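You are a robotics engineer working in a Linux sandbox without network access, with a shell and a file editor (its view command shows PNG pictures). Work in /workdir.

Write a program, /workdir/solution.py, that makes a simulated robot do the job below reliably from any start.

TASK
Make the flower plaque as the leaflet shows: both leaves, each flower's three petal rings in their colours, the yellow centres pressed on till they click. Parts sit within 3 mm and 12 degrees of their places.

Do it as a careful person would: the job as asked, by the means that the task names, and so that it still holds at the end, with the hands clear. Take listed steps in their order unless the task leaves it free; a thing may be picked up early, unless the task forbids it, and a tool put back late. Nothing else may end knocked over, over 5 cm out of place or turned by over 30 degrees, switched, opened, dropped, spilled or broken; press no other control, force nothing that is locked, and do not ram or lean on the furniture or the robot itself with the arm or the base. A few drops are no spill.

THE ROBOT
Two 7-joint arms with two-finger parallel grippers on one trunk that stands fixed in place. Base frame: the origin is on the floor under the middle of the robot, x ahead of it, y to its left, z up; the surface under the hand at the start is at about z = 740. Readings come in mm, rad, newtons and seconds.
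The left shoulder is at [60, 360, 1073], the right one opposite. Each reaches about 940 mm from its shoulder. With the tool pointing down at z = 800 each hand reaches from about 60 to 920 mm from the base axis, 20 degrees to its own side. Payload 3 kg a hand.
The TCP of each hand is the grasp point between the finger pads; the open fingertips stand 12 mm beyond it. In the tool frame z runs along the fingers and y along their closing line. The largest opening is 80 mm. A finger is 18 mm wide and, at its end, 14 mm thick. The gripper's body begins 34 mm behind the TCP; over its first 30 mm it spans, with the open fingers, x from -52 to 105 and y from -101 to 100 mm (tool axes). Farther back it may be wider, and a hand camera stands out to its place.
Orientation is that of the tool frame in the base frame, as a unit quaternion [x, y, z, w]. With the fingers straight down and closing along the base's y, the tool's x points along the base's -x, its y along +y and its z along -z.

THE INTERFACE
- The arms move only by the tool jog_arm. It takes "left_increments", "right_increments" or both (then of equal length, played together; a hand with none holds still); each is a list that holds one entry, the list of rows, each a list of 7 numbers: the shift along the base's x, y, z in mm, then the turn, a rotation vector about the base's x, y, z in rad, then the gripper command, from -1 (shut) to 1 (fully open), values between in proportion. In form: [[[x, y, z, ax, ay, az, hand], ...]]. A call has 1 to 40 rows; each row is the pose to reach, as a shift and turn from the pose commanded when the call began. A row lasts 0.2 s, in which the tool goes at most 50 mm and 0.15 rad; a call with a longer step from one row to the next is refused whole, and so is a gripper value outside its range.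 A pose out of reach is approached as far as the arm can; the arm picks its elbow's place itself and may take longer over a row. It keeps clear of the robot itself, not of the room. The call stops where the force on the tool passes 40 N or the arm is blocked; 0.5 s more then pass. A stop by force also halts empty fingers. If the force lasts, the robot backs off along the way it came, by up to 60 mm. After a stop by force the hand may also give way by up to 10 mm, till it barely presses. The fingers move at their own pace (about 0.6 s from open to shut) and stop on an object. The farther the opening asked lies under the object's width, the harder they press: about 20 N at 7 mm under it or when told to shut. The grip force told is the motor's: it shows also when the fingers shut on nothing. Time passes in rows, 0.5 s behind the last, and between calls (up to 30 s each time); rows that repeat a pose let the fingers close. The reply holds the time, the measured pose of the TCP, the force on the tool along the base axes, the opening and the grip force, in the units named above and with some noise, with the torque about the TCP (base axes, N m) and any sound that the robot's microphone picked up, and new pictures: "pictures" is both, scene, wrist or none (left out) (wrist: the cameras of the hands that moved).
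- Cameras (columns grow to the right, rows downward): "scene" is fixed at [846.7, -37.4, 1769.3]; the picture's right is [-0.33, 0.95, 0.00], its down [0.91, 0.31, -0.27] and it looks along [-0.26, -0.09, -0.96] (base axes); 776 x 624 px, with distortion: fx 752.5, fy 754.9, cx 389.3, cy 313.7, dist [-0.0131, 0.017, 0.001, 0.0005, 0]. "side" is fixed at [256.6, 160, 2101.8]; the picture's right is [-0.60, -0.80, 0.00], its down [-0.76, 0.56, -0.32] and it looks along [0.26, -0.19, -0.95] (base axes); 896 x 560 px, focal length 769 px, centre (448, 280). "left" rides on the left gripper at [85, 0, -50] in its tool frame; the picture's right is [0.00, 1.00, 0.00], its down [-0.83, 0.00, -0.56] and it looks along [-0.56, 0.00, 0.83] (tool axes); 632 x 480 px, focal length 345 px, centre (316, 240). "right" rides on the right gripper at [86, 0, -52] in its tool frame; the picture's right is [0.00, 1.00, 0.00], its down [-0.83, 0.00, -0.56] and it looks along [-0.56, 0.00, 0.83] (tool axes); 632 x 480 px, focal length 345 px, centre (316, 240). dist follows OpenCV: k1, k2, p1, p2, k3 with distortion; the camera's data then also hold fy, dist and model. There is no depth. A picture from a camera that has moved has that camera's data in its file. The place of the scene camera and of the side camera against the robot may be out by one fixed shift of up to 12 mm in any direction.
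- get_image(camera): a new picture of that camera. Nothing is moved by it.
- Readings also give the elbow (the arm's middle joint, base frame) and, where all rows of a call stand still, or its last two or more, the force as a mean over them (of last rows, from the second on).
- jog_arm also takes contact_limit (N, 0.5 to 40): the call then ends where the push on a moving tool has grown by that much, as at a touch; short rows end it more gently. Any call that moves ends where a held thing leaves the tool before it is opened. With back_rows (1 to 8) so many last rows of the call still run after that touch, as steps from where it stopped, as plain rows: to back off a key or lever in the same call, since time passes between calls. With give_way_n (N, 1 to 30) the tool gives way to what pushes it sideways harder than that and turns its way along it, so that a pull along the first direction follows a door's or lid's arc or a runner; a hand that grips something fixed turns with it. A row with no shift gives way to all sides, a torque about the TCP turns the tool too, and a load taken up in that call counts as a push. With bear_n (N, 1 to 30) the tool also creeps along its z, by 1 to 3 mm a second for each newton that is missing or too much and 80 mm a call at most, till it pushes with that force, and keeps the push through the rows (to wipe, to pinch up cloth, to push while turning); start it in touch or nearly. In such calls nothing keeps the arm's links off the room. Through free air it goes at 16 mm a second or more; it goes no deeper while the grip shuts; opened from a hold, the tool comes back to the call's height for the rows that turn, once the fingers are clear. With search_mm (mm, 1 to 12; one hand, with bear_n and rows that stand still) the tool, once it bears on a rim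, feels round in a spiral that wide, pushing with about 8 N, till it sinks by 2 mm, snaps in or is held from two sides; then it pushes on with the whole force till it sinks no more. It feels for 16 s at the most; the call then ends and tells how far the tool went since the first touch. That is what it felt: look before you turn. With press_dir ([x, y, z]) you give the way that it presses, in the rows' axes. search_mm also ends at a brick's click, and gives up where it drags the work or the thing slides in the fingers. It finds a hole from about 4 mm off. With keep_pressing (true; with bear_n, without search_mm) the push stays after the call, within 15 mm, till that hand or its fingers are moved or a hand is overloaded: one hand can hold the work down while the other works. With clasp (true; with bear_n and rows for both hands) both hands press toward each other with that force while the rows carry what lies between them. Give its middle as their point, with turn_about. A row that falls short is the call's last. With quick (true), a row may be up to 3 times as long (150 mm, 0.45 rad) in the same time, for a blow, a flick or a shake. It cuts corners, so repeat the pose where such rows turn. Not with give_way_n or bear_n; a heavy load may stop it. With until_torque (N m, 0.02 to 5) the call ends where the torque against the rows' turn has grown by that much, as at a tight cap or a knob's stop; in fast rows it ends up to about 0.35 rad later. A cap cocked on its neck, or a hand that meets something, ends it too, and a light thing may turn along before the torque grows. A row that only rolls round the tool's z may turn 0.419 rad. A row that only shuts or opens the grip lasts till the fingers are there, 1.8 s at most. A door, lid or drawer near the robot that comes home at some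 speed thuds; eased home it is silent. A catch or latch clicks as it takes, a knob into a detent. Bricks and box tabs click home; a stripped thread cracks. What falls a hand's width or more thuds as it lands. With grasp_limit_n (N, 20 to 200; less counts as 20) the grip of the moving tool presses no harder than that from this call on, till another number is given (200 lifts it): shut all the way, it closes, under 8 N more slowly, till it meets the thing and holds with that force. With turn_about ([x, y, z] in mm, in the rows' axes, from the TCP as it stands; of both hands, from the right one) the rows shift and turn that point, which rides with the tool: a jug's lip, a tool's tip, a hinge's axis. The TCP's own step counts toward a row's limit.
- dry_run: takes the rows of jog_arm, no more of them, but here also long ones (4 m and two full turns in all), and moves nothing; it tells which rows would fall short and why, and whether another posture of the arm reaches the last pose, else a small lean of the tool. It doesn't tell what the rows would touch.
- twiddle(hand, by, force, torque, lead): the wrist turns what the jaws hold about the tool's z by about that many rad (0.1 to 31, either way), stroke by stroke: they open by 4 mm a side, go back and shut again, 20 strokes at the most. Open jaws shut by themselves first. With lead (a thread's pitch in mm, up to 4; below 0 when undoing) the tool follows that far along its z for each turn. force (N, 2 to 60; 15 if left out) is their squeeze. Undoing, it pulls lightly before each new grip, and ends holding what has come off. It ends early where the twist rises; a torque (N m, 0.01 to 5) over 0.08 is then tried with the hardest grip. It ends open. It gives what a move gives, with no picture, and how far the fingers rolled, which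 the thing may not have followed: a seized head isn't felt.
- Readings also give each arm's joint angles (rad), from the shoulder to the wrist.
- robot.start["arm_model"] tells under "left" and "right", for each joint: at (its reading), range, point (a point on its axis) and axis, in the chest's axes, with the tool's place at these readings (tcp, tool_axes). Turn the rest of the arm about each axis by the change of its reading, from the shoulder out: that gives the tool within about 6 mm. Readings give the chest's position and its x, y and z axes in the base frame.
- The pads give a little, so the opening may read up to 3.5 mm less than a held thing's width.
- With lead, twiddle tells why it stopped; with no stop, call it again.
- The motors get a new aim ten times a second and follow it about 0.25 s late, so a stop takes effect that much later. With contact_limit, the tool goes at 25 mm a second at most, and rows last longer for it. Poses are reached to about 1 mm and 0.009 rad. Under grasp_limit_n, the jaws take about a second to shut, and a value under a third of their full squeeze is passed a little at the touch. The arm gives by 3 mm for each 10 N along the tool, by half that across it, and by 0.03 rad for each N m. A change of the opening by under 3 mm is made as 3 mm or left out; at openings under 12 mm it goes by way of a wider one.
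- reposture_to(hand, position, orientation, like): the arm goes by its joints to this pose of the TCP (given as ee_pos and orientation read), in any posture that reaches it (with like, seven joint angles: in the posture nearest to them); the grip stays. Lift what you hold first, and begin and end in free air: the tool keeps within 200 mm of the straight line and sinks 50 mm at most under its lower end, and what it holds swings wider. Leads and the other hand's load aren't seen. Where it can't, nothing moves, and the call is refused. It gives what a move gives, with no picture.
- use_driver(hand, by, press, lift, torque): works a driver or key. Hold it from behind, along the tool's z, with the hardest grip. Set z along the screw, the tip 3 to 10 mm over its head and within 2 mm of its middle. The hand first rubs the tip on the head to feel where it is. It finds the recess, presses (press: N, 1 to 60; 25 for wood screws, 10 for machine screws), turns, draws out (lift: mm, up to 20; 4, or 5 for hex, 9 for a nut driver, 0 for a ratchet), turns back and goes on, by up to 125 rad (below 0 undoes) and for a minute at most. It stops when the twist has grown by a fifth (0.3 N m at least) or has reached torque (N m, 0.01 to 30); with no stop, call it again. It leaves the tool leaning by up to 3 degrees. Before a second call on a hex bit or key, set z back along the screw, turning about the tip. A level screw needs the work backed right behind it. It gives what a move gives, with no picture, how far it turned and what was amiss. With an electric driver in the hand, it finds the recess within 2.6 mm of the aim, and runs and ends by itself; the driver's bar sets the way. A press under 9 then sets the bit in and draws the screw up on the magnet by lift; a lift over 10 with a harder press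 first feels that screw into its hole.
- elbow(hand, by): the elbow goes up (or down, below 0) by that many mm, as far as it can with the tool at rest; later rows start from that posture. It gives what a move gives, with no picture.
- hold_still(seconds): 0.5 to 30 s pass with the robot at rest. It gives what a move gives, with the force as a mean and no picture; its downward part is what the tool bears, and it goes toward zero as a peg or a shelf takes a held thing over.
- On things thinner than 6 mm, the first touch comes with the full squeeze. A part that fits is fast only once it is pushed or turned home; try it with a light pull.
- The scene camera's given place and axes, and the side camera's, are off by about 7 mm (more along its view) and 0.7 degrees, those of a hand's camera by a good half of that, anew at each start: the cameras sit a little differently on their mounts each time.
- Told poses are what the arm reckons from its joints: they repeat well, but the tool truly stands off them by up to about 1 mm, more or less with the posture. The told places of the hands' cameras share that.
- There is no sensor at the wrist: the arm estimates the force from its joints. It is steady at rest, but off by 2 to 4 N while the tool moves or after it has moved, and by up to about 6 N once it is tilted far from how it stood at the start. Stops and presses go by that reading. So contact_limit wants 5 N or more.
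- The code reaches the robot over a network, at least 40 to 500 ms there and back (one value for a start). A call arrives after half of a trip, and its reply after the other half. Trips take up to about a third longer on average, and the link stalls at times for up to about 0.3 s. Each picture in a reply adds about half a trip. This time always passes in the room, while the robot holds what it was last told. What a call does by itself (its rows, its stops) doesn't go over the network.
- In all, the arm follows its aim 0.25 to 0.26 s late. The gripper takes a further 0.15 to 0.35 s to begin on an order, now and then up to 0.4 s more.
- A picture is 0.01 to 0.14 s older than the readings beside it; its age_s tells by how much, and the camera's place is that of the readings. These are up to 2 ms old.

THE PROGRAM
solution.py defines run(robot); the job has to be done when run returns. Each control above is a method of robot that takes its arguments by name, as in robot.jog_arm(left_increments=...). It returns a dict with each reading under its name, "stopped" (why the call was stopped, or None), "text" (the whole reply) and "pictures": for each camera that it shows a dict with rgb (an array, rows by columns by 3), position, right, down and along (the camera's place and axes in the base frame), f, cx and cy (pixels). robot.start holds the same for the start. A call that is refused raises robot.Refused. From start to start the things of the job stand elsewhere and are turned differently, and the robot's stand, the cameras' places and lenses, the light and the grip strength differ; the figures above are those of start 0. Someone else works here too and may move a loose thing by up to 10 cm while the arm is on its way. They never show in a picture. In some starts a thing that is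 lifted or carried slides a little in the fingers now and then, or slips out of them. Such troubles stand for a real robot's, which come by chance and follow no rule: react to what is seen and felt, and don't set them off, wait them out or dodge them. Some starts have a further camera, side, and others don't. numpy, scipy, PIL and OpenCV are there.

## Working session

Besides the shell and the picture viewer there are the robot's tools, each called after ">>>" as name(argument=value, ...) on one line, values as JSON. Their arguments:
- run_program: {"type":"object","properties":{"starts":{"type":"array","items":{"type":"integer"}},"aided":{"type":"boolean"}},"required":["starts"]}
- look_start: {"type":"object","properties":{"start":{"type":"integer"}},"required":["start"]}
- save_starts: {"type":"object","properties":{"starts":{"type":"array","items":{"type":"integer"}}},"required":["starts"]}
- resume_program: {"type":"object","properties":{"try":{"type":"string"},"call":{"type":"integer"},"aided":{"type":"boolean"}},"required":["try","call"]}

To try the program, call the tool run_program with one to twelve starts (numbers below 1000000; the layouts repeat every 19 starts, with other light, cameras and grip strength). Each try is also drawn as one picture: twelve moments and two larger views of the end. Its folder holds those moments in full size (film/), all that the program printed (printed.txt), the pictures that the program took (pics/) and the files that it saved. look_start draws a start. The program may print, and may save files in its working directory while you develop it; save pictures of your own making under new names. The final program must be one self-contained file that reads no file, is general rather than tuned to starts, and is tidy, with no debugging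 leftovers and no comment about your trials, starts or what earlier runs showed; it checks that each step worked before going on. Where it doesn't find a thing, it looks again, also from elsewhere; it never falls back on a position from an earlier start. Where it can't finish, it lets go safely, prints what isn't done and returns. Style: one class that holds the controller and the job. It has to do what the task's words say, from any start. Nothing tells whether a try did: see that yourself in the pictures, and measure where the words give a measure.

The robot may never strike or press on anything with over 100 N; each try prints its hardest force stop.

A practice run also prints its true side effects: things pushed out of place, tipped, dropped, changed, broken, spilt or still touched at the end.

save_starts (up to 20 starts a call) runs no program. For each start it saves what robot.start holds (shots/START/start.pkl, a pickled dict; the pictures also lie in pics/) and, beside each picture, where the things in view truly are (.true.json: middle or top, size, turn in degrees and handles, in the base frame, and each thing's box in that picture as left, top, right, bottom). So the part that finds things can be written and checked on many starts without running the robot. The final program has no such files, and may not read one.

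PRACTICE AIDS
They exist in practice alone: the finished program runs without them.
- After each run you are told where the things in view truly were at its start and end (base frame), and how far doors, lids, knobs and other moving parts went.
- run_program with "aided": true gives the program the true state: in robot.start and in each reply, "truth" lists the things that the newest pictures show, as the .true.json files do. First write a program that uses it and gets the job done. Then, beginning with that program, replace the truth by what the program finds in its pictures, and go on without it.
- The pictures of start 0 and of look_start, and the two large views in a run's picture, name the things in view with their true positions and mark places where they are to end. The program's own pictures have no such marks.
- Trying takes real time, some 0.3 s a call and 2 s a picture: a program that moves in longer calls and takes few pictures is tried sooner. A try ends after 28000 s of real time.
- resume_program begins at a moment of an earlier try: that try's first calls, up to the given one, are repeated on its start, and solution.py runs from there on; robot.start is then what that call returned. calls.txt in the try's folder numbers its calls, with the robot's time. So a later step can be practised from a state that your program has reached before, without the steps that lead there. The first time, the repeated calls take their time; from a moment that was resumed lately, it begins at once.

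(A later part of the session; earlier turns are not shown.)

```bash
cd /workdir; python3 - <<'E'
import json,pickle,numpy as np,os
from scipy.spatial.transform import Rotation as Rot
np.set_printoptions(precision=3,suppress=True,linewidth=200)
def things(s):
    d=pickle.load(open(f'/workdir/shots/{s}/start.pkl','rb'))
    T={}
    for c in d['pictures']:
        for t in json.load(open(f'/workdir/shots/{s}/pics/000_{c}.true.json'))['things']:
            T[(t['name'],tuple(t['centre']))]=t
    return d,T
for s in [19,20,21,22,38,39,57,100,101,102,1003,1004,5005,5006,77777]:
    d,T=things(s); d0,T0=things(s%19)
    print(s,s%19,set(T)==set(T0),d['pictures']['right']['f'],d['right_ee_pos'],d0['right_ee_pos'],list(d['pictures']))
for s in range(19):
    d,T=things(s)
    B=[t for t in T.values() if 'board' in t['name']][0]['centre']
    o=[]
    for t in T.values():
        if 'petal' in t['name'] or 'centre' in t['name']:
            c=t['centre']; dr=np.hypot(c[0]-60,c[1]+360); dl=np.hypot(c[0]-60,c[1]-360)
            if dr>760 or c[0]-B[0]>115: o.append(f"{t['name'][:9]} {c[0]:.0f},{c[1]:.0f} rel({c[0]-B[0]:.0f},{c[1]-B[1]:.0f}) t{t['tilt']} R{dr:.0f} L{dl:.0f}")
    print(s,B[:2],' | '.join(o))
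E
```

```text
19 0 True 345.3 [495.5, -236.4, 1092.2] [562.3, -316.6, 1019.4] ['scene', 'right', 'left', 'side']
20 1 True 345.3 [588.2, -284.1, 1034.8] [592.6, -242.6, 1001.5] ['scene', 'right', 'left', 'side']
21 2 False 345.3 [541.5, -420.6, 1081.4] [388.1, -401.6, 985.3] ['scene', 'right', 'left', 'side']
22 3 True 345.3 [524.4, -351.7, 1066.4] [584.0, -311.6, 987.4] ['scene', 'right', 'left', 'side']
38 0 True 345.3 [508.2, -196.2, 1024.8] [562.3, -316.6, 1019.4] ['scene', 'right', 'left', 'side']
39 1 True 345.3 [492.9, -205.3, 1061.8] [592.6, -242.6, 1001.5] ['scene', 'right', 'left', 'side']
57 0 True 345.3 [611.2, -335.1, 1014.9] [562.3, -316.6, 1019.4] ['scene', 'right', 'left', 'side']
100 5 False 345.3 [490.8, -234.8, 1076.3] [599.4, -299.8, 1017.4] ['scene', 'right', 'left', 'side']
101 6 False 345.3 [464.8, -388.3, 1093.6] [544.3, -392.4, 1088.1] ['scene', 'right', 'left', 'side']
102 7 True 345.3 [486.1, -391.5, 1008.3] [414.6, -345.1, 1037.9] ['scene', 'right', 'left', 'side']
1003 15 True 345.3 [480.8, -385.7, 1082.1] [576.4, -320.7, 1042.5] ['scene', 'right', 'left', 'side']
1004 16 False 345.3 [562.0, -408.5, 1027.1] [469.3, -385.2, 1050.4] ['scene', 'right', 'left', 'side']
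5005 8 True 345.3 [422.8, -319.2, 1031.8] [512.0, -366.3, 986.2] ['scene', 'right', 'left', 'side']
5006 9 True 345.3 [578.3, -296.8, 1061.3] [472.3, -280.9, 1077.0] ['scene', 'right', 'left', 'side']
77777 10 True 345.3 [554.0, -200.0, 997.9] [581.0, -213.4, 1013.1] ['scene', 'right', 'left', 'side']
0 [675.0, -130.0] large cre 763,155 rel(88,285) t0 R871 L732 | large pur 726,41 rel(51,171) t0 R777 L738 | small pur 814,-270 rel(139,-140) t0 R759 L983
1 [625.0, -180.0] large cre 632,148 rel(7,328) t31 R765 L610 | small pur 742,-306 rel(117,-126) t0 R684 L953 | small pin 764,93 rel(139,273) t0 R837 L753
2 [625.0, -230.0] flower ce 742,15 rel(117,245) t0 R778 L764
3 [675.0, -130.0] large cre 710,176 rel(35,306) t0 R842 L676 | large pur 798,21 rel(123,151) t0 R831 L812
4 [725.0, -130.0] large pin 844,-416 rel(119,-286) t0 R786 L1103 | large pur 822,13 rel(97,143) t0 R848 L837 | small pur 820,-260 rel(95,-130) t0 R767 L981 | small pin 805,177 rel(80,307) t0 R918 L767 | flower ce 759,139 rel(34,269) t0 R859 L733
5 [625.0, -180.0] medium cr 695,138 rel(70,318) t0 R807 L673 | small pur 755,-379 rel(130,-199) t0 R695 L1014
6 [675.0, -130.0] large pur 729,61 rel(54,191) t0 R790 L733 | flower ce 755,124 rel(80,254) t0 R847 L734
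7 [675.0, -130.0] large cre 669,111 rel(-6,241) t0 R770 L658 | large pur 782,79 rel(107,209) t0 R845 L775
8 [675.0, -180.0] large pur 786,16 rel(111,196) t0 R818 L803
9 [675.0, -180.0] large cre 806,81 rel(131,261) t0 R867 L796 | large pur 785,-26 rel(110,154) t0 R798 L821 | small pur 820,-179 rel(145,1) t41 R781 L932
10 [675.0, -130.0] large cre 745,143 rel(70,273) t0 R850 L719 | large pur 799,58 rel(124,188) t0 R849 L798 | small pur 804,-281 rel(129,-151) t0 R748 L982 | small pin 704,56 rel(29,186) t0 R767 L712
11 [675.0, -180.0] large cre 709,136 rel(34,316) t0 R817 L687 | large pur 775,16 rel(100,196) t0 R808 L793 | medium pu 823,-464 rel(148,-284) t33 R770 L1123
12 [725.0, -230.0] large pur 826,-96 rel(101,134) t0 R810 L891 | medium cr 738,4 rel(13,234) t0 R770 L766 | small pin 821,21 rel(96,251) t0 R851 L833
13 [675.0, -130.0] large cre 749,161 rel(74,291) t0 R864 L717 | large pur 802,79 rel(127,209) t0 R862 L793 | small pur 813,-334 rel(138,-204) t0 R753 L1024
14 [625.0, -130.0] large pin 742,-383 rel(117,-253) t0 R682 L1009 | large pur 733,37 rel(108,167) t0 R781 L746 | medium cr 769,142 rel(144,272) t41 R869 L742
15 [625.0, -130.0] large pur 710,67 rel(85,197) t0 R778 L713 | small pur 770,-18 rel(145,112) t43 R788 L804
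16 [725.0, -230.0] large pur 821,-66 rel(96,164) t0 R816 L872 | medium cr 869,37 rel(144,267) t40 R901 L871 | medium pi 857,-494 rel(132,-264) t0 R808 L1168 | small pur 846,-372 rel(121,-142) t0 R786 L1074
17 [625.0, -130.0] large cre 582,199 rel(-43,329) t19 R765 L546 | large pur 731,77 rel(106,207) t0 R801 L728 | small pur 751,-262 rel(126,-132) t0 R698 L930 | small pin 674,198 rel(49,328) t34 R830 L635 | small cre 771,-372 rel(146,-242) t41 R711 L1020
18 [725.0, -180.0] large pur 839,-16 rel(114,164) t0 R852 L865
```

```bash
cd /workdir; cat > dev/base.py <<'E'
import numpy as np, pickle, cv2
from scipy.spatial.transform import Rotation as Rot
np.set_printoptions(precision=2,suppress=True,linewidth=200)
DOWN=np.array([[-1,0,0],[0,1,0],[0,0,-1.]])
def Rx(a): return Rot.from_euler('x',a,degrees=True).as_matrix()
def Ry(a): return Rot.from_euler('y',a,degrees=True).as_matrix()
def Rz(a): return Rot.from_euler('z',a,degrees=True).as_matrix()
def tool(yaw=0,pitch=0,roll=0): return Rz(yaw)@Ry(pitch)@Rx(roll)@DOWN
CAM=np.array([86,0,-51.]); CR=np.array([[0,1,0],[-.827,0,-.562],[-.562,0,.827]]).T
class J:
    def __init__(s,robot):
        s.r=robot; s.last=robot.start
        s.g={h:robot.start[h+'_opening']/40-1 for h in('left','right')}; s.n=0
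        s.g={h:float(np.clip(v,-1,1)) for h,v in s.g.items()}
        s.truth=robot.start.get('truth')
    def p(s,h): return np.array(s.last[h+'_ee_pos'],float)
    def R(s,h): return Rot.from_quat(s.last[h+'_orientation']).as_matrix()
    def jog(s,h,rows,name=None,**kw):
        if name: kw.setdefault('pictures','wrist')
        s.last=s.r.jog_arm(**{h+'_increments':[[[float(x) for x in r] for r in rows]]},**kw)
        if name: s.save(name)
        return s.last
    def save(s,name,r=None):
        r=dict(r or s.last); r['readings']={k:v for k,v in s.last.items() if k not in('pictures','truth')}
        pickle.dump(r,open(f'{s.n:03d}_{name}.pkl','wb')); s.n+=1
    def move(s,h,p,R=None,g=None,hold=1,v=40,w=0.13,name=None,quiet=False,**kw):
        R=s.R(h) if R is None else R
        if g is not None: s.g[h]=g/40-1
        d=np.array(p,float)-s.p(h); a=Rot.from_matrix(R@s.R(h).T).as_rotvec()
        n=int(max(1,np.ceil(np.linalg.norm(d)/v),np.ceil(np.linalg.norm(a)/w)))
        n=min(n,40-hold)
        rows=[[*(d*min(k/n,1)),*(a*min(k/n,1)),s.g[h]] for k in range(1,n+1+hold)]
        s.jog(h,rows,name,**kw)
        if not quiet: s.say(h,name,np.array(p,float),R)
        return s.last
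    def say(s,h,name='',p=None,R=None):
        L=s.last
        e='' if p is None else f"err {s.p(h)-p} {np.degrees(Rot.from_matrix(s.R(h)@R.T).as_rotvec())}"
        extra=[l for l in L['text'].split('\n') if not l.startswith(('left_','right_','t:','chest'))]
        print(f"{L['t']:.1f}",h,name or '',s.p(h),e,'F',L[h+'_ft_force'],'op',L[h+'_opening'],L[h+'_gripper_force'],L['stopped'] or '',extra or '')
    def grip(s,h,mm,n=4,name=None,**kw):
        s.g[h]=mm/40-1; s.jog(h,[[0,0,0,0,0,0,s.g[h]]]*n,name,**kw); s.say(h,name or 'grip')
    def shot(s,cam,name):
        r=s.r.get_image(camera=cam); s.save(name,r); return r
    def look(s,h,T,d,R,name,up=0,side=0):
        ray=R@CR@np.array([np.tan(np.radians(side)),-np.tan(np.radians(up)),1]); ray/=np.linalg.norm(ray)
        p=np.array(T,float)-d*ray-R@CAM
        return s.move(h,p,R,name=name,hold=2)
    def thing(s,name,k=0,truth=None):
        return [t for t in (truth or s.truth) if name in t['name']][k]
E
cat > dev/e1.py <<'E'
def run(robot):
    j=J(robot); h='right'
    P=np.array(j.thing('plaque')['centre']); P[2]=760
    j.move('left',[400,480,1050])
    for yaw,pitch,d in [(0,25,260),(0,0,220),(0,0,170),(45,0,200),(90,0,200),(90,25,200),(135,10,200),(180,10,200),(90,10,220),(0,35,200),(-45,10,200),(-80,10,200),(0,-10,200)]:
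        j.look(h,P,d,tool(yaw,pitch),'plaque',up=10)
    for nm in ['large pink','medium purple','small cream','flower centre']:
        ts=[t for t in j.truth if nm in t['name'] and t['centre'][1]<-200]
        T=np.array(ts[0]['centre'])
        j.move(h,[T[0],T[1],900],tool(0))
        for yaw,pitch,d,up in [(0,10,100,22),(0,0,100,10),(0,0,105,-8),(0,0,130,-20),(50,0,100,10),(100,0,100,10),(100,0,125,-18),(150,0,100,10),(195,0,100,10),(100,0,100,28),(0,0,90,28),(-70,0,100,10)]:
            j.look(h,T,d,tool(yaw,pitch),nm.replace(' ','_'),up=up)
    T=np.array(j.thing('leaf',1)['centre'])
    j.move(h,[T[0],T[1],900],tool(0))
    for yaw,pitch,d,up in [(0,0,100,22),(0,0,100,10),(0,0,120,-15),(40,0,100,15),(-40,0,100,15)]:
        j.look(h,T,d,tool(yaw,pitch),'leaf',up=up)
    j.move(h,[600,-200,950],tool(0))
E
cat dev/base.py dev/e1.py > solution.py
```

```text
(no output)
```

>>> run_program(starts=[0], aided=true)

```text
start 0: the program ran to its end; ended at 213 s after 73 calls; force stops 0; side effects: none; picture: runs/004_start0/film.png
truly, at the start (base frame, mm): die-cut leaf middle [768.0, -75.0, 757.0], turned -87.0 degrees; die-cut leaf middle [768.0, -185.0, 757.0], turned -94.0 degrees; large pink petal ring middle [676.0, -397.0, 754.0], turned -3.0 degrees; large cream petal ring middle [763.0, 155.0, 754.0], turned -6.0 degrees; large purple petal ring middle [726.0, 41.0, 754.0], turned 172.0 degrees; medium cream petal ring middle [529.0, -85.0, 750.0], turned 110.0 degrees; medium purple petal ring middle [642.0, -322.0, 753.0], turned 55.0 degrees; medium pink petal ring middle [785.0, -396.0, 753.0], turned -58.0 degrees; small purple petal ring middle [814.0, -270.0, 752.0], turned 113.0 degrees; small pink petal ring middle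 [526.0, 42.0, 746.0], turned 160.0 degrees; small cream petal ring middle [608.0, -402.0, 752.0], turned -4.0 degrees; flower centre middle [577.0, -273.0, 755.0], turned -2.0 degrees; flower centre middle [547.0, 166.0, 755.0], turned -32.0 degrees; flower centre middle [619.0, 75.0, 755.0], turned -161.0 degrees; tag-shaped plaque middle [663.0, -130.0, 765.0], turned -90.0 degrees; flower project board middle [675.0, -130.0, 748.0], turned -90.0 degrees
truly, at the end (base frame, mm): die-cut leaf middle [768.0, -75.0, 757.0], turned -87.0 degrees; die-cut leaf middle [768.0, -185.0, 757.0], turned -94.0 degrees; large pink petal ring middle [676.0, -397.0, 754.0], turned -3.0 degrees; large cream petal ring middle [763.0, 155.0, 754.0], turned -6.0 degrees; large purple petal ring middle [726.0, 41.0, 754.0], turned 172.0 degrees; medium cream petal ring middle [529.0, -85.0, 750.0], turned 110.0 degrees; medium purple petal ring middle [642.0, -322.0, 753.0], turned 55.0 degrees; medium pink petal ring middle [785.0, -396.0, 753.0], turned -58.0 degrees; small purple petal ring middle [814.0, -270.0, 752.0], turned 113.0 degrees; small pink petal ring middle [526.0, 42.0, 746.0], turned 160.0 degrees; small cream petal ring middle [608.0, -402.0, 752.0], turned -4.0 degrees; flower centre middle [577.0, -273.0, 755.0], turned -2.0 degrees; flower centre middle [547.0, 166.0, 755.0], turned -32.0 degrees; flower centre middle [619.0, 75.0, 755.0], turned -161.0 degrees; tag-shaped plaque middle [663.0, -130.0, 765.0], turned -90.0 degrees; flower project board middle [675.0, -130.0, 748.0], turned -90.0 degrees
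t joints allow a turn about the tool's z of: [4.363, -2.793]"]
175.5 right flower_centre [ 579.1 -285.   780.7] err [-0.12  0.57  0.08] [ 0.06  0.25 -0.02] F [0.8, 0.6, 0.4] op 80.0 0.2  ["right joints allow a turn about the tool's z of: [4.363, -2.793]"]
178.6 right flower_centre [ 538.  -250.9  794.6] err [-0.02 -0.4  -0.61] [ 0.24 -0.42 -0.27] F [0.6, -0.3, 0.9] op 80.0 0.0  ["right joints allow a turn about the tool's z of: [5.236, -1.92]"]
181.6 right flower_centre [ 533.6 -283.9  795. ] err [ 0.08  0.75 -0.21] [-0.27  0.31  0.06] F [0.1, 0.8, 0.2] op 80.0 0.1  ["right joints allow a turn about the tool's z of: [6.109, -1.222]"]
185.9 right flower_centre [ 564.1 -198.9  803.2] err [ 0.16  0.04 -0.22] [-0.31 -0.19  0.3 ] F [0.7, -0.1, 0.0] op 80.0 0.0  ["right joints allow a turn about the tool's z of: [4.189, -2.967]"]
190.3 right flower_centre [ 653.3 -273.5  794.4] err [ 0.02 -0.5   0.93] [-0.23 -0.34 -0.11] F [-0.2, 0.4, 0.6] op 80.0 0.0  ["right joints allow a turn about the tool's z of: [2.618, -4.363]"]
194.0 right flower_centre [ 591.4 -315.3  794.6] err [-0.99 -0.   -0.61] [ 0.31 -0.36  0.04] F [0.0, 0.6, -0.2] op 80.0 0.1  ["right joints allow a turn about the tool's z of: [1.396, -5.585]"]
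197.4 right  [ 768.2 -185.3  899.9] err [ 0.2 -0.3 -0.1] [-0.34 -0.11  0.11] F [-0.8, -0.4, -0.8] op 80.0 0.1  ["right joints allow a turn about the tool's z of: [2.094, -4.189]"]
199.4 right leaf [ 833.4 -184.5  804.2] err [0.53 0.5  0.46] [ 0.23 -0.11  0.  ] F [0.5, 0.0, -0.9] op 80.0 0.0  ["right joints allow a turn about the tool's z of: [1.92, -4.014]"]
201.2 right leaf [ 813.1 -185.3  797. ] err [ 0.09 -0.3  -0.21] [0.   0.34 0.  ] F [0.8, -0.1, 0.2] op 80.0 0.1  ["right joints allow a turn about the tool's z of: [2.094, -4.189]"]
203.3 right leaf [ 762.9 -185.1  784.5] err [-0.26 -0.1   0.09] [ 0.23 -0.11 -0.11] F [1.0, -1.1, -0.9] op 80.0 0.1  ["right joints allow a turn about the tool's z of: [2.094, -4.189]"]
206.2 right leaf [ 808.7 -151.   799.9] err [ 0.01 -0.14 -0.54] [-0.28 -0.23 -0.01] F [0.3, -0.4, -0.3] op 80.0 0.0  ["right joints allow a turn about the tool's z of: [2.618, -3.491]"]
210.1 right leaf [ 809.1 -218.5  800.8] err [0.41 0.64 0.36] [ 0.07 -0.15  0.01] F [0.1, -0.4, -0.2] op 80.0 0.1  ["right joints allow a turn about the tool's z of: [1.396, -4.887]"]
213.1 right  [ 599.  -200.   949.9] err [-1.   0.  -0.1] [ 0.   -0.23 -0.11] F [-0.4, 0.2, -0.8] op 80.0 0.0  ["right joints allow a turn about the tool's z of: [1.92, -4.014]"]
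```

```bash
ls /workdir/runs
```

```text
002_start0
004_start0
```

```bash
cd /workdir; sed -i "s/if not l.startswith(('left_','right_','t:','chest'))/if not l.startswith(('left_','right_','t:','chest')) and 'joints allow' not in l/" dev/base.py
cat > dev/ld.py <<'E'
import pickle,glob,numpy as np,cv2
from scipy.spatial.transform import Rotation as Rot
np.set_printoptions(precision=3,suppress=True,linewidth=200)
def load(run,pat='*'):
    return [dict(pickle.load(open(f,'rb')),file=f) for f in sorted(glob.glob(f'/workdir/runs/{run}*/{pat}.pkl'))]
def tile(ims,cols,out,scale=1):
    h=max(i.shape[0] for i in ims); w=max(i.shape[1] for i in ims)
    M=np.zeros(((len(ims)+cols-1)//cols*h,cols*w,3),np.uint8)
    for k,i in enumerate(ims):
        if i.ndim==2: i=np.dstack([i]*3)
        M[k//cols*h:k//cols*h+i.shape[0],k%cols*w:k%cols*w+i.shape[1]]=np.clip(i,0,255)
    if scale!=1: M=cv2.resize(M,None,fx=scale,fy=scale,interpolation=cv2.INTER_AREA if scale<1 else cv2.INTER_CUBIC)
    cv2.imwrite('/workdir/dev/'+out,M[:,:,::-1])
def proj(p,X):
    d=np.asarray(X,float)-p['position']; z=d@p['along']
    return np.stack([p['cx']+p['f']*(d@p['right'])/z,p['cy']+p['f']*(d@p['down'])/z],-1)
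def crop(im,uv,r,s):
    M=np.array([[s,0,-s*(uv[0]-r)],[0,s,-s*(uv[1]-r)]],float)
    return cv2.warpAffine(im,M,(int(2*r*s),int(2*r*s)),flags=cv2.INTER_CUBIC)
E
cd dev; python3 - <<'E'
from ld import *
D=load('004')
for d in D[:14]:
    p=d['pictures']['right']; R=Rot.from_quat(d['right_orientation']).as_matrix()
    C=np.array([p['right'],p['down'],p['along']]).T
    print(R.T@(p['position']-d['right_ee_pos']),Rot.from_matrix(R.T@C).as_rotvec(degrees=True))
ims=[]
for nm,T in [('large_pink',[676,-397,753]),('small_cream',[608,-402,752]),('flower_centre',[577,-273,755])]:
    L=load('004','*'+nm)
    for k in [0,2,3,6]:
        p=L[k]['pictures']['right']; r=115 if nm[0]=='l' else 76
        ims.append(crop(p['rgb'],proj(p,T),r,230/r))
tile(ims,4,'m1.png')
E
```

```text
[ 86.449   0.086 -50.655] [-26.889 -26.79   87.102]
[ 86.7     0.323 -50.8  ] [-26.738 -26.9    87.201]
[ 87.1     0.326 -50.9  ] [-26.731 -26.873  87.192]
[ 86.967   0.262 -50.876] [-26.911 -26.834  87.166]
[ 86.228   0.094 -50.822] [-26.85  -26.834  87.125]
[ 85.971   0.29  -51.016] [-26.817 -26.872  87.041]
[ 85.839   0.157 -51.332] [-26.76  -26.763  87.119]
[ 85.99   -0.308 -51.268] [-26.817 -26.767  87.117]
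[ 86.15    0.063 -50.958] [-26.908 -26.74   87.101]
[ 86.009   0.352 -50.733] [-26.769 -26.795  87.172]
[ 86.644  -0.288 -50.797] [-26.728 -26.845  87.154]
[ 86.583  -0.129 -51.011] [-26.726 -26.922  87.157]
[ 87.093   0.083 -51.253] [-26.759 -26.765  87.165]
[ 86.707   0.064 -50.891] [-26.828 -26.777  87.203]
```

View /workdir/dev/m1.png

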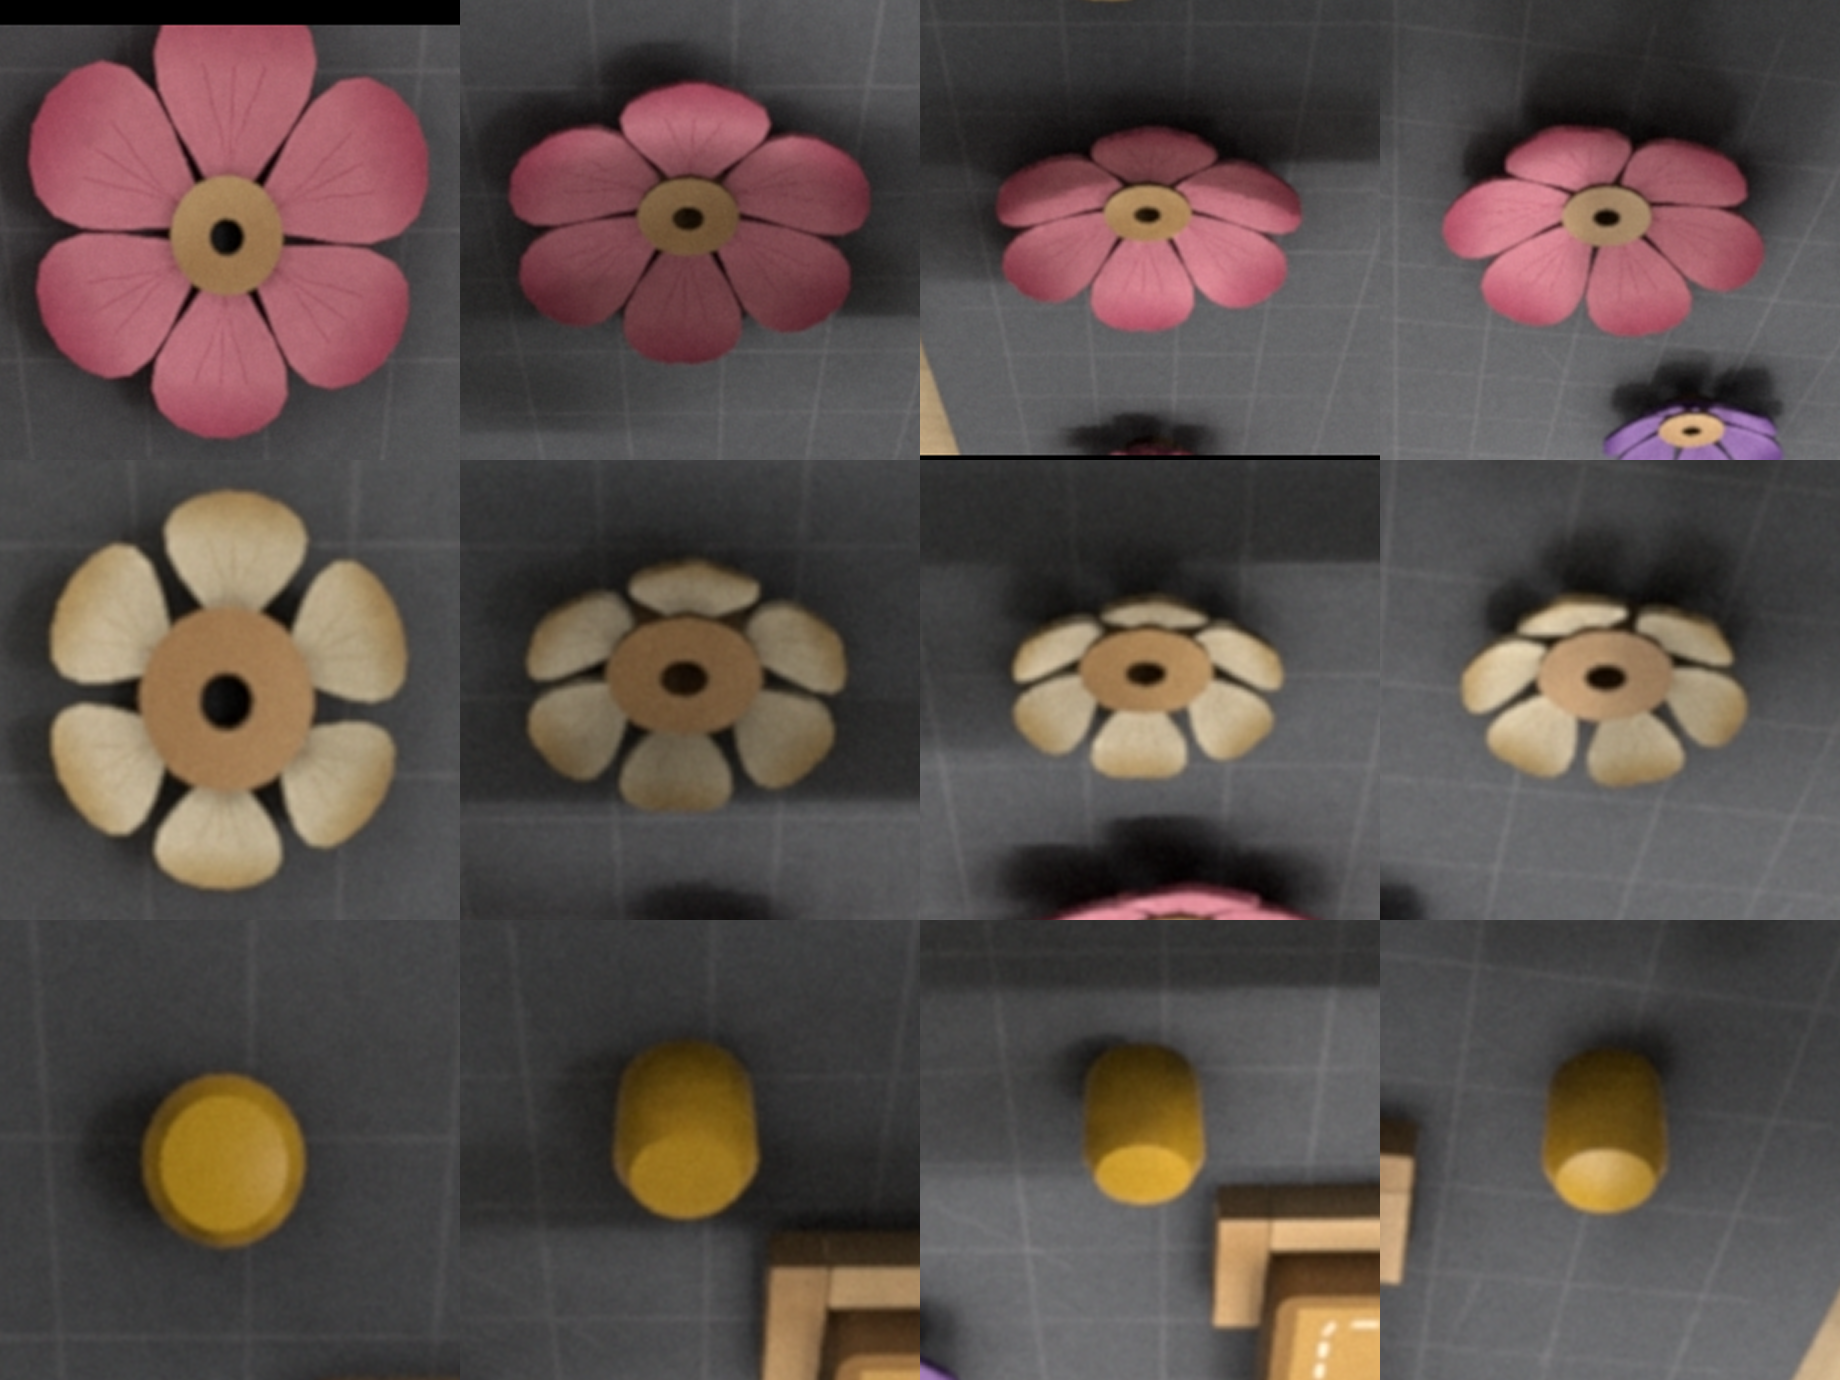

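```bash
cd /workdir/dev; python3 - <<'E'
from ld import *
D=load('004','*plaque')
def rect(p,z,x0,x1,y0,y1,s):
    # image: right = -y, down = -x
    ys=np.arange(y1,y0,-1/s); xs=np.arange(x1,x0,-1/s)
    Y,X=np.meshgrid(ys,xs)
    uv=proj(p,np.dstack([X,Y,np.full_like(X,z)])).astype(np.float32)
    return cv2.remap(p['rgb'],uv[...,0],uv[...,1],cv2.INTER_CUBIC)
tile([rect(D[k]['pictures']['right'],760,663-70,663+70,-130-140,-130+140,5) for k in (2,5)],1,'m1.png')
E
```

```text
(no output)
```

View /workdir/dev/m1.png

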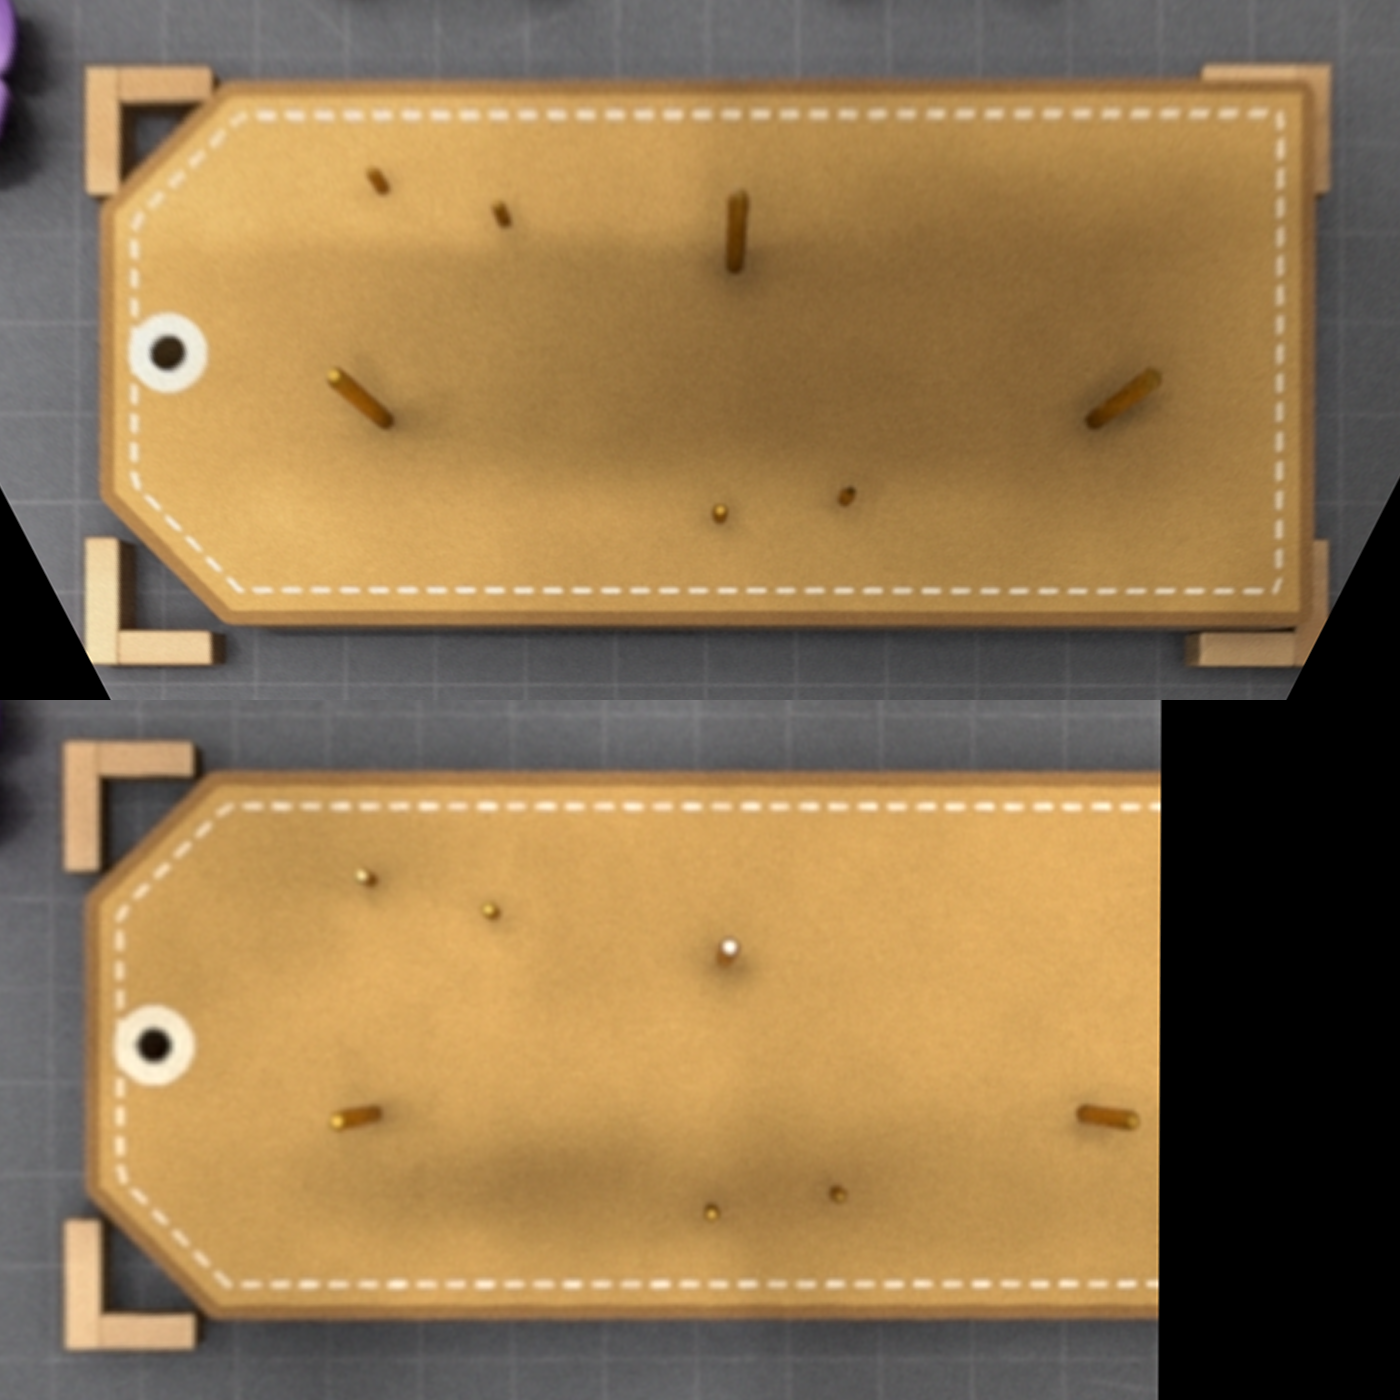

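```bash
cd /workdir/dev; cat > ba1.py <<'E'
from ld import *
from scipy.optimize import least_squares
from scipy.spatial import cKDTree
from scipy import ndimage as ndi
D=load('004','*plaque')
def dashes(rgb):
    f=cv2.GaussianBlur(rgb.astype(np.float32),(0,0),0.7)
    b=f[...,2]
    bg=cv2.morphologyEx(b,cv2.MORPH_OPEN,cv2.getStructuringElement(cv2.MORPH_ELLIPSE,(9,9)))
    th=b-bg
    m=(th>0.28*bg)&(f[...,0]>f[...,2]*1.02)&(th>14)
    n,lab,st,cen=cv2.connectedComponentsWithStats(m.astype(np.uint8))
    out=[]
    for k in range(1,n):
        if 3<=st[k,4]<=250:
            x,y,w,h=st[k,:4]
            mm=lab[y:y+h,x:x+w]==k; t=th[y:y+h,x:x+w]*mm; t=np.maximum(t-0.5*t.max(),0)
            c=ndi.center_of_mass(t); out.append([x+c[1],y+c[0]])
    return np.array(out)
def toplane(p,uv,z):
    r=p['along']+((uv[:,0]-p['cx'])/p['f'])[:,None]*p['right']+((uv[:,1]-p['cy'])/p['f'])[:,None]*p['down']
    return p['position']+r*((z-p['position'][2])/r[:,2])[:,None]
def polydist(P,V):
    d=[];s=[];acc=0
    for a,b in zip(V,np.roll(V,-1,0)):
        L=np.linalg.norm(b-a); t=np.clip((P-a)@(b-a)/L**2,0,1); d.append(np.linalg.norm(P-a-t[:,None]*(b-a),axis=1)); s.append(acc+t*L); acc+=L
    d=np.array(d); k=d.argmin(0); return d.min(0),np.array(s)[k,np.arange(len(P))],acc
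V=np.array([[118,-49],[118,49],[-96,49],[-118,27],[-118,-27],[-96,-49.]])
if __name__=='__main__':
    obs=[]
    for d in D:
        p=d['pictures']['right']; uv=dashes(p['rgb']); X=toplane(p,uv,760)
        P=np.c_[-(X[:,1]+130),X[:,0]-663]
        # fit homography to outline
        def H(x,P): 
            w=1+P@x[6:8]*1e-4; return (P+x[:2]+P@x[2:6].reshape(2,2)*1e-2)/w[:,None]
        x=np.zeros(8)
        for th in (7,3,1.2):
            k=polydist(H(x,P),V)[0]<th
            x=least_squares(lambda x:np.r_[polydist(H(x,P[k]),V)[0],0.1*x],x+1e-3,loss='soft_l1',f_scale=0.3).x
        dd,s,L=polydist(H(x,P),V); k=dd<1
        obs.append((uv[k],H(x,P)[k])); print(k.sum(),np.median(dd[k]),x)
    pickle.dump(obs,open('obs.pkl','wb'))
    for i in (2,4): 
        s=np.sort(polydist(obs[i][1],V)[1]); print(L,s)
E
python3 ba1.py
```

```text
103 0.047635555789817374 [-1.514  0.076  2.056  0.003 -0.018  2.002  0.149  0.085]
104 0.02769730837811224 [-1.306  0.301  2.339 -0.052 -0.25   2.397  0.272  0.146]
105 0.01805657929068616 [-0.841  0.442  3.022 -0.076 -0.327  2.888  0.381  0.13 ]
91 0.020876607288002447 [-0.796 -0.857  2.537  0.14  -0.138  2.199  0.033  0.211]
75 0.012656962571348629 [ 0.079 -1.204  2.133  0.266 -0.612  2.471 -0.091  1.044]
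82 0.015866823983071043 [ 0.59  -0.841  2.301  0.001 -0.643  2.544 -0.138  0.847]
92 0.019219185595883204 [ 1.5   -0.174  2.363  0.066 -0.18   2.506 -0.285  0.298]
105 0.03349934392545606 [ 1.67   0.719  2.484 -0.026 -0.225  2.389 -0.268 -0.162]
77 0.020745167535928033 [ 0.104 -1.148  1.892  0.214 -0.229  2.223 -0.134  0.5  ]
105 0.01547660968201825 [-0.974 -0.713  2.774 -0.042  0.008  2.676  0.144  0.195]
88 0.018333878632816436 [-1.026  1.543  2.495  0.093 -0.017  2.638  0.206 -0.043]
76 0.01756444407701352 [ 1.18   1.863  1.346  0.16   0.056  2.514  0.127 -0.212]
104 0.025896902651474818 [-1.435  0.412  2.471  0.023 -0.498  2.429  0.128 -0.013]
642.2253967444162 [  1.039   6.717  12.66   18.738  24.584  30.638  36.705  42.693  48.644  54.69   60.628  66.683  72.571  78.552  84.526  90.543  96.435 102.653 108.72  114.671 120.697 126.7   132.656 138.65
 144.672 150.671 156.593 162.566 168.547 174.566 180.606 186.708 192.665 198.618 204.587 210.584 216.638 222.606 228.612 234.615 240.59  246.691 252.613 258.612 264.673 270.713 276.646 282.679
 288.683 294.656 300.682 306.701 312.842 318.875 324.984 330.723 336.644 342.465 348.639 354.753 360.541 378.715 384.626 390.59  396.462 402.658 408.708 414.544 420.577 426.904 432.96  438.995
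 445.005 451.053 457.107 463.076 469.076 475.021 481.04  487.017 493.05  499.037 505.073 511.017 517.097 523.054 529.099 535.061 541.091 547.053 553.042 559.019 565.063 571.016 577.023 583.099
 589.047 594.997 601.106 607.028 613.054 619.025 625.028 630.938 637.021]
642.2253967444162 [133.869 139.946 145.881 151.747 157.658 163.615 169.546 175.584 181.657 187.527 193.386 199.644 205.224 211.559 217.17  223.305 229.407 235.028 241.063 247.359 253.29  259.137 264.981 270.785
 276.622 282.474 291.522 300.684 308.856 318.709 324.644 330.542 336.33  342.306 348.419 354.492 360.185 384.47  390.291 396.238 402.606 408.643 414.521 420.654 426.812 432.839 438.73  444.862
 450.766 460.246 468.66  474.571 480.846 487.035 493.233 498.975 504.712 510.84  517.176 522.826 528.849 535.058 540.875 547.004 552.914 558.843 564.939 570.998 576.945 582.981 588.944 594.995
 601.016 606.915 611.266]
```

```bash
cd /workdir/dev; cat > ba2.py <<'E'
from ba1 import *
obs=pickle.load(open('obs.pkl','rb'))
L=polydist(V,V)[2]
def at(V,s):
    W=np.vstack([V,V[:1]]); c=np.r_[0,np.cumsum(np.linalg.norm(np.diff(W,axis=0),axis=1))]
    return np.c_[np.interp(s,c,W[:,0]),np.interp(s,c,W[:,1])]
S=0.7+np.arange(107)*6.002
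M=at(V,S)
O=[]
for uv,P in obs:
    d,i=cKDTree(M).query(P); k=d<1.2; O.append((uv[k],i[k]))
def camT(p):
    T=np.eye(4); U,_,Vt=np.linalg.svd(np.array([p['right'],p['down'],p['along']]).T); T[:3,:3]=U@Vt; T[:3,3]=p['position']; return T
def se3(x):
    T=np.eye(4); T[:3,:3]=Rot.from_rotvec(np.radians(x[3:])).as_matrix(); T[:3,3]=x[:3]; return T
def pr(T,X,f=345.3):
    Y=(X-T[:3,3])@T[:3,:3]; return Y[:,:2]/Y[:,2:]*f+[316,240]
B0=np.array([[0,1,0,663],[-1,0,0,-130],[0,0,1,760],[0,0,0,1.]])
if __name__=='__main__':
    C=[np.linalg.inv(B0)@camT(d['pictures']['right']) for d in D]
    n=len(D)
    def res(x):
        Mp=np.c_[M+x[6*n:6*n+214].reshape(-1,2),np.zeros(107)]
        return np.concatenate([(pr(C[i]@se3(x[6*i:6*i+6]),Mp[O[i][1]])-O[i][0]).ravel() for i in range(n)]+[0.3*x[6*n:6*n+214]])
    r=least_squares(res,np.zeros(6*n+214),loss='soft_l1',f_scale=0.2)
    print('rms',np.median(abs(r.fun[:-214]))*1.48)
    dM=r.x[6*n:].reshape(-1,2); print(np.c_[S,M,dM][::1].round(2)[np.linalg.norm(dM,axis=1)>0.12]); print(np.median(np.linalg.norm(dM,axis=1)))
    Cf=[C[i]@se3(r.x[6*i:6*i+6]) for i in range(n)]
    pickle.dump((M+dM,Cf),open('ba.pkl','wb'))
    CAM=np.array([86,0,-51.]); CR=Rot.from_rotvec([-26.8,-26.82,87.15],degrees=True).as_matrix()
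    for mode in('cam','ee'):
        A=[]
        for d in D:
            if mode=='cam': A.append(camT(d['pictures']['right']))
            else:
                T=np.eye(4); R=Rot.from_quat(d['right_orientation']).as_matrix(); T[:3,:3]=R@CR; T[:3,3]=d['right_ee_pos']+R@CAM; A.append(T)
        def r2(x,raw=False):
            o=[]
            for a,c in zip(A,Cf):
                c=c.copy(); c[:3,3]*=1+x[12]/100
                m=B0@se3(x[:6])@c; t=a@se3(x[6:12])
                o.append(np.r_[m[:3,3]-t[:3,3],Rot.from_matrix(m[:3,:3]@t[:3,:3].T).as_rotvec(degrees=True)*(1 if raw else 3)])
            return np.array(o) if raw else np.ravel(o)
        q=least_squares(r2,np.zeros(13)); print(mode,q.x); print(r2(q.x,True))
E
python3 ba2.py
```

```text
rms 0.07983553037726551
[[   0.7   118.    -48.3    -0.44    0.44]
 [  42.71  118.     -6.29   -0.06    0.11]
 [  96.73  118.     47.73   -0.2    -0.16]
 [ 168.76   47.24   49.      0.13   -0.02]
 [ 312.8   -96.57   48.43    0.11   -0.15]
 [ 324.81 -105.06   39.94   -0.17    0.09]
 [ 330.81 -109.3    35.7    -0.12    0.08]
 [ 336.81 -113.54   31.46   -0.08    0.16]
 [ 342.81 -117.79   27.21    0.24   -0.06]
 [ 348.82 -118.     21.3    -0.15    0.15]
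 [ 354.82 -118.     15.29   -0.13    0.01]
 [ 360.82 -118.      9.29   -0.14    0.27]
 [ 378.83 -118.     -8.71   -0.11   -0.15]
 [ 384.83 -118.    -14.72   -0.11    0.13]
 [ 390.83 -118.    -20.72   -0.14    0.07]
 [ 396.83 -118.    -26.72    0.18    0.32]
 [ 402.83 -113.95  -31.05   -0.25    0.04]
 [ 408.84 -109.71  -35.29   -0.33   -0.02]
 [ 414.84 -105.47  -39.53   -0.32    0.07]
 [ 420.84 -101.22  -43.78   -0.32   -0.  ]
 [ 426.84  -96.98  -48.02   -0.06   -0.15]
 [ 432.84  -91.38  -49.      0.02   -0.13]
 [ 456.85  -67.37  -49.      0.12   -0.07]
 [ 462.85  -61.37  -49.      0.11   -0.08]
 [ 486.86  -37.36  -49.      0.13   -0.06]
 [ 492.86  -31.36  -49.      0.13   -0.06]
 [ 516.87   -7.35  -49.      0.11   -0.05]
 [ 540.88   16.65  -49.      0.12   -0.01]]
0.08225263008388828
cam [-0.358 -0.397 -0.673 -0.027 -0.075  0.022  0.275  0.627 -3.776  0.107  0.345  0.017 -0.321]
[[ 0.249  0.137  0.001 -0.039  0.016 -0.003]
 [-0.358 -0.007 -0.024  0.017 -0.089  0.012]
 [ 0.154 -0.02   0.217 -0.007  0.046 -0.001]
 [ 0.042  0.31  -0.019 -0.052  0.035 -0.004]
 [-0.164  0.117 -0.059  0.004  0.037  0.012]
 [ 0.217 -0.174  0.07  -0.     0.036 -0.001]
 [ 0.108  0.032 -0.145  0.011 -0.028 -0.009]
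 [-0.123  0.115 -0.051  0.017 -0.039 -0.045]
 [ 0.031 -0.248 -0.108  0.064  0.008  0.024]
 [-0.103 -0.05   0.2   -0.058  0.012 -0.023]
 [ 0.184  0.038  0.119 -0.006  0.011  0.017]
 [-0.107 -0.207 -0.058  0.007 -0.024  0.018]
 [-0.13  -0.043 -0.143  0.015 -0.058  0.033]]
ee [-0.137  0.034  0.384 -0.004 -0.079  0.016  0.223  0.874 -5.686  0.096  0.338  0.009  0.066]
[[ 0.094  0.061  0.036  0.045 -0.039  0.015]
 [-0.202  0.183 -0.128 -0.046 -0.109 -0.072]
 [ 0.01   0.164  0.045 -0.062  0.046 -0.069]
 [-0.129  0.016 -0.104  0.047  0.017 -0.022]
 [ 0.036  0.222 -0.171  0.031  0.04   0.027]
 [ 0.223 -0.272 -0.003  0.038  0.013  0.087]
 [-0.101  0.077  0.15  -0.053 -0.089  0.023]
 [-0.195  0.161  0.215 -0.037 -0.093 -0.013]
 [ 0.263 -0.265 -0.063  0.071  0.106  0.074]
 [-0.118  0.091 -0.049 -0.083  0.033 -0.046]
 [ 0.149 -0.114  0.001 -0.016  0.052  0.   ]
 [ 0.145 -0.22   0.027 -0.021  0.048 -0.015]
 [-0.176 -0.106  0.043  0.032 -0.009  0.027]]
```

```bash
cd /workdir/dev; cat > ba3.py <<'E'
from ba2 import *
Mfit,Cf=pickle.load(open('ba.pkl','rb'))
# refit parametric stitch polygon
def poly(x): a,b,c,e=x[:4]; return np.array([[a,-b],[a,b],[-c,b],[-a,e],[-a,-e],[-c,-b]])
def mod(x):
    Vv=poly(x); Lp=polydist(Vv,Vv)[2]; P=at(Vv,(x[4]+np.arange(107)*Lp/107)%Lp)
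    return (P@Rot.from_euler('z',x[7]).as_matrix()[:2,:2])+x[5:7]
r=least_squares(lambda x:(mod(x)-Mfit).ravel(),[118,49,96,27,0.7,0,0,0],loss='soft_l1',f_scale=0.05); print(r.x,np.median(abs(r.fun)),polydist(poly(r.x),poly(r.x))[2]/107)
print(np.where(np.linalg.norm(r.fun.reshape(-1,2),axis=1)>0.15)[0])
def rect(i,c,z,rad,s):
    u=np.arange(-rad,rad,1/s); U,W=np.meshgrid(u+c[0],-u+c[1])
    uv=pr(Cf[i],np.c_[U.ravel(),W.ravel(),np.full(U.size,z)]).reshape(*U.shape,2).astype(np.float32)
    return cv2.remap(D[i]['pictures']['right']['rgb'],uv[...,0],uv[...,1],cv2.INTER_CUBIC)
# fit pins as dark capsules
def fitpin(c,h,rad):
    data=[]
    for i in range(len(D)):
        a,b=pr(Cf[i],np.array([[*c,0],[*c,h]])); lo=np.minimum(a,b)-12; hi=np.maximum(a,b)+12
        if lo.min()<0 or hi[0]>631 or hi[1]>335: continue
        xs,ys=np.meshgrid(np.arange(int(lo[0]),int(hi[0])),np.arange(int(lo[1]),int(hi[1])))
        im=D[i]['pictures']['right']['rgb'][ys,xs].astype(float)
        q=im[...,2]/(im[...,0]+1); q=np.clip(1-q/np.median(q),0,None)
        data.append((i,np.c_[xs.ravel(),ys.ravel()],q.ravel()))
    def res(x):
        o=[]
        for i,px,q in data:
            T=Cf[i]; d=np.c_[(px-[316,240])/345.3,np.ones(len(px))]@T[:3,:3].T; O_=T[:3,3]
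            t=((x[:2]-O_[:2])@d[:,:2].T)/(d[:,:2]**2).sum(1); z=np.clip(O_[2]+t*d[:,2],0,x[2]); t=(z-O_[2])/d[:,2]
            dist=np.linalg.norm(O_[:2]+t[:,None]*d[:,:2]-x[:2],axis=1)
            m=1/(1+np.exp((dist-x[3])/0.25)); a=m@q/(m@m); o.append(a*m-q)
        return np.concatenate(o)
    return least_squares(res,[*c,h,rad],loss='soft_l1',f_scale=0.1).x
for c,h in [((-66,-14),21),((6,18),21),((80,-14),21),((-67,34),4),((-41,27),4),((3,-34),4),((29,-30),4)]:
    print(fitpin(np.array(c,float),h,1.7))
E
python3 ba3.py
```

```text
[117.99   49.016  95.812  26.854   0.723  -0.027  -0.01   -0.   ] 0.03412502004956863 6.000465611759728
[ 0 16 53 54 55 56 57 58 60 63 64 66 67 68 69 70 71]
[-65.998 -14.036  18.47    1.568]
[ 6.073 17.975 19.073  1.609]
[ 80.045 -13.998  19.849   1.668]
[-66.485  33.793   3.548   1.202]
[-41.38   27.126   3.149   1.184]
[  3.218 -33.808   3.015   1.321]
[ 28.954 -30.169   3.223   1.251]
```

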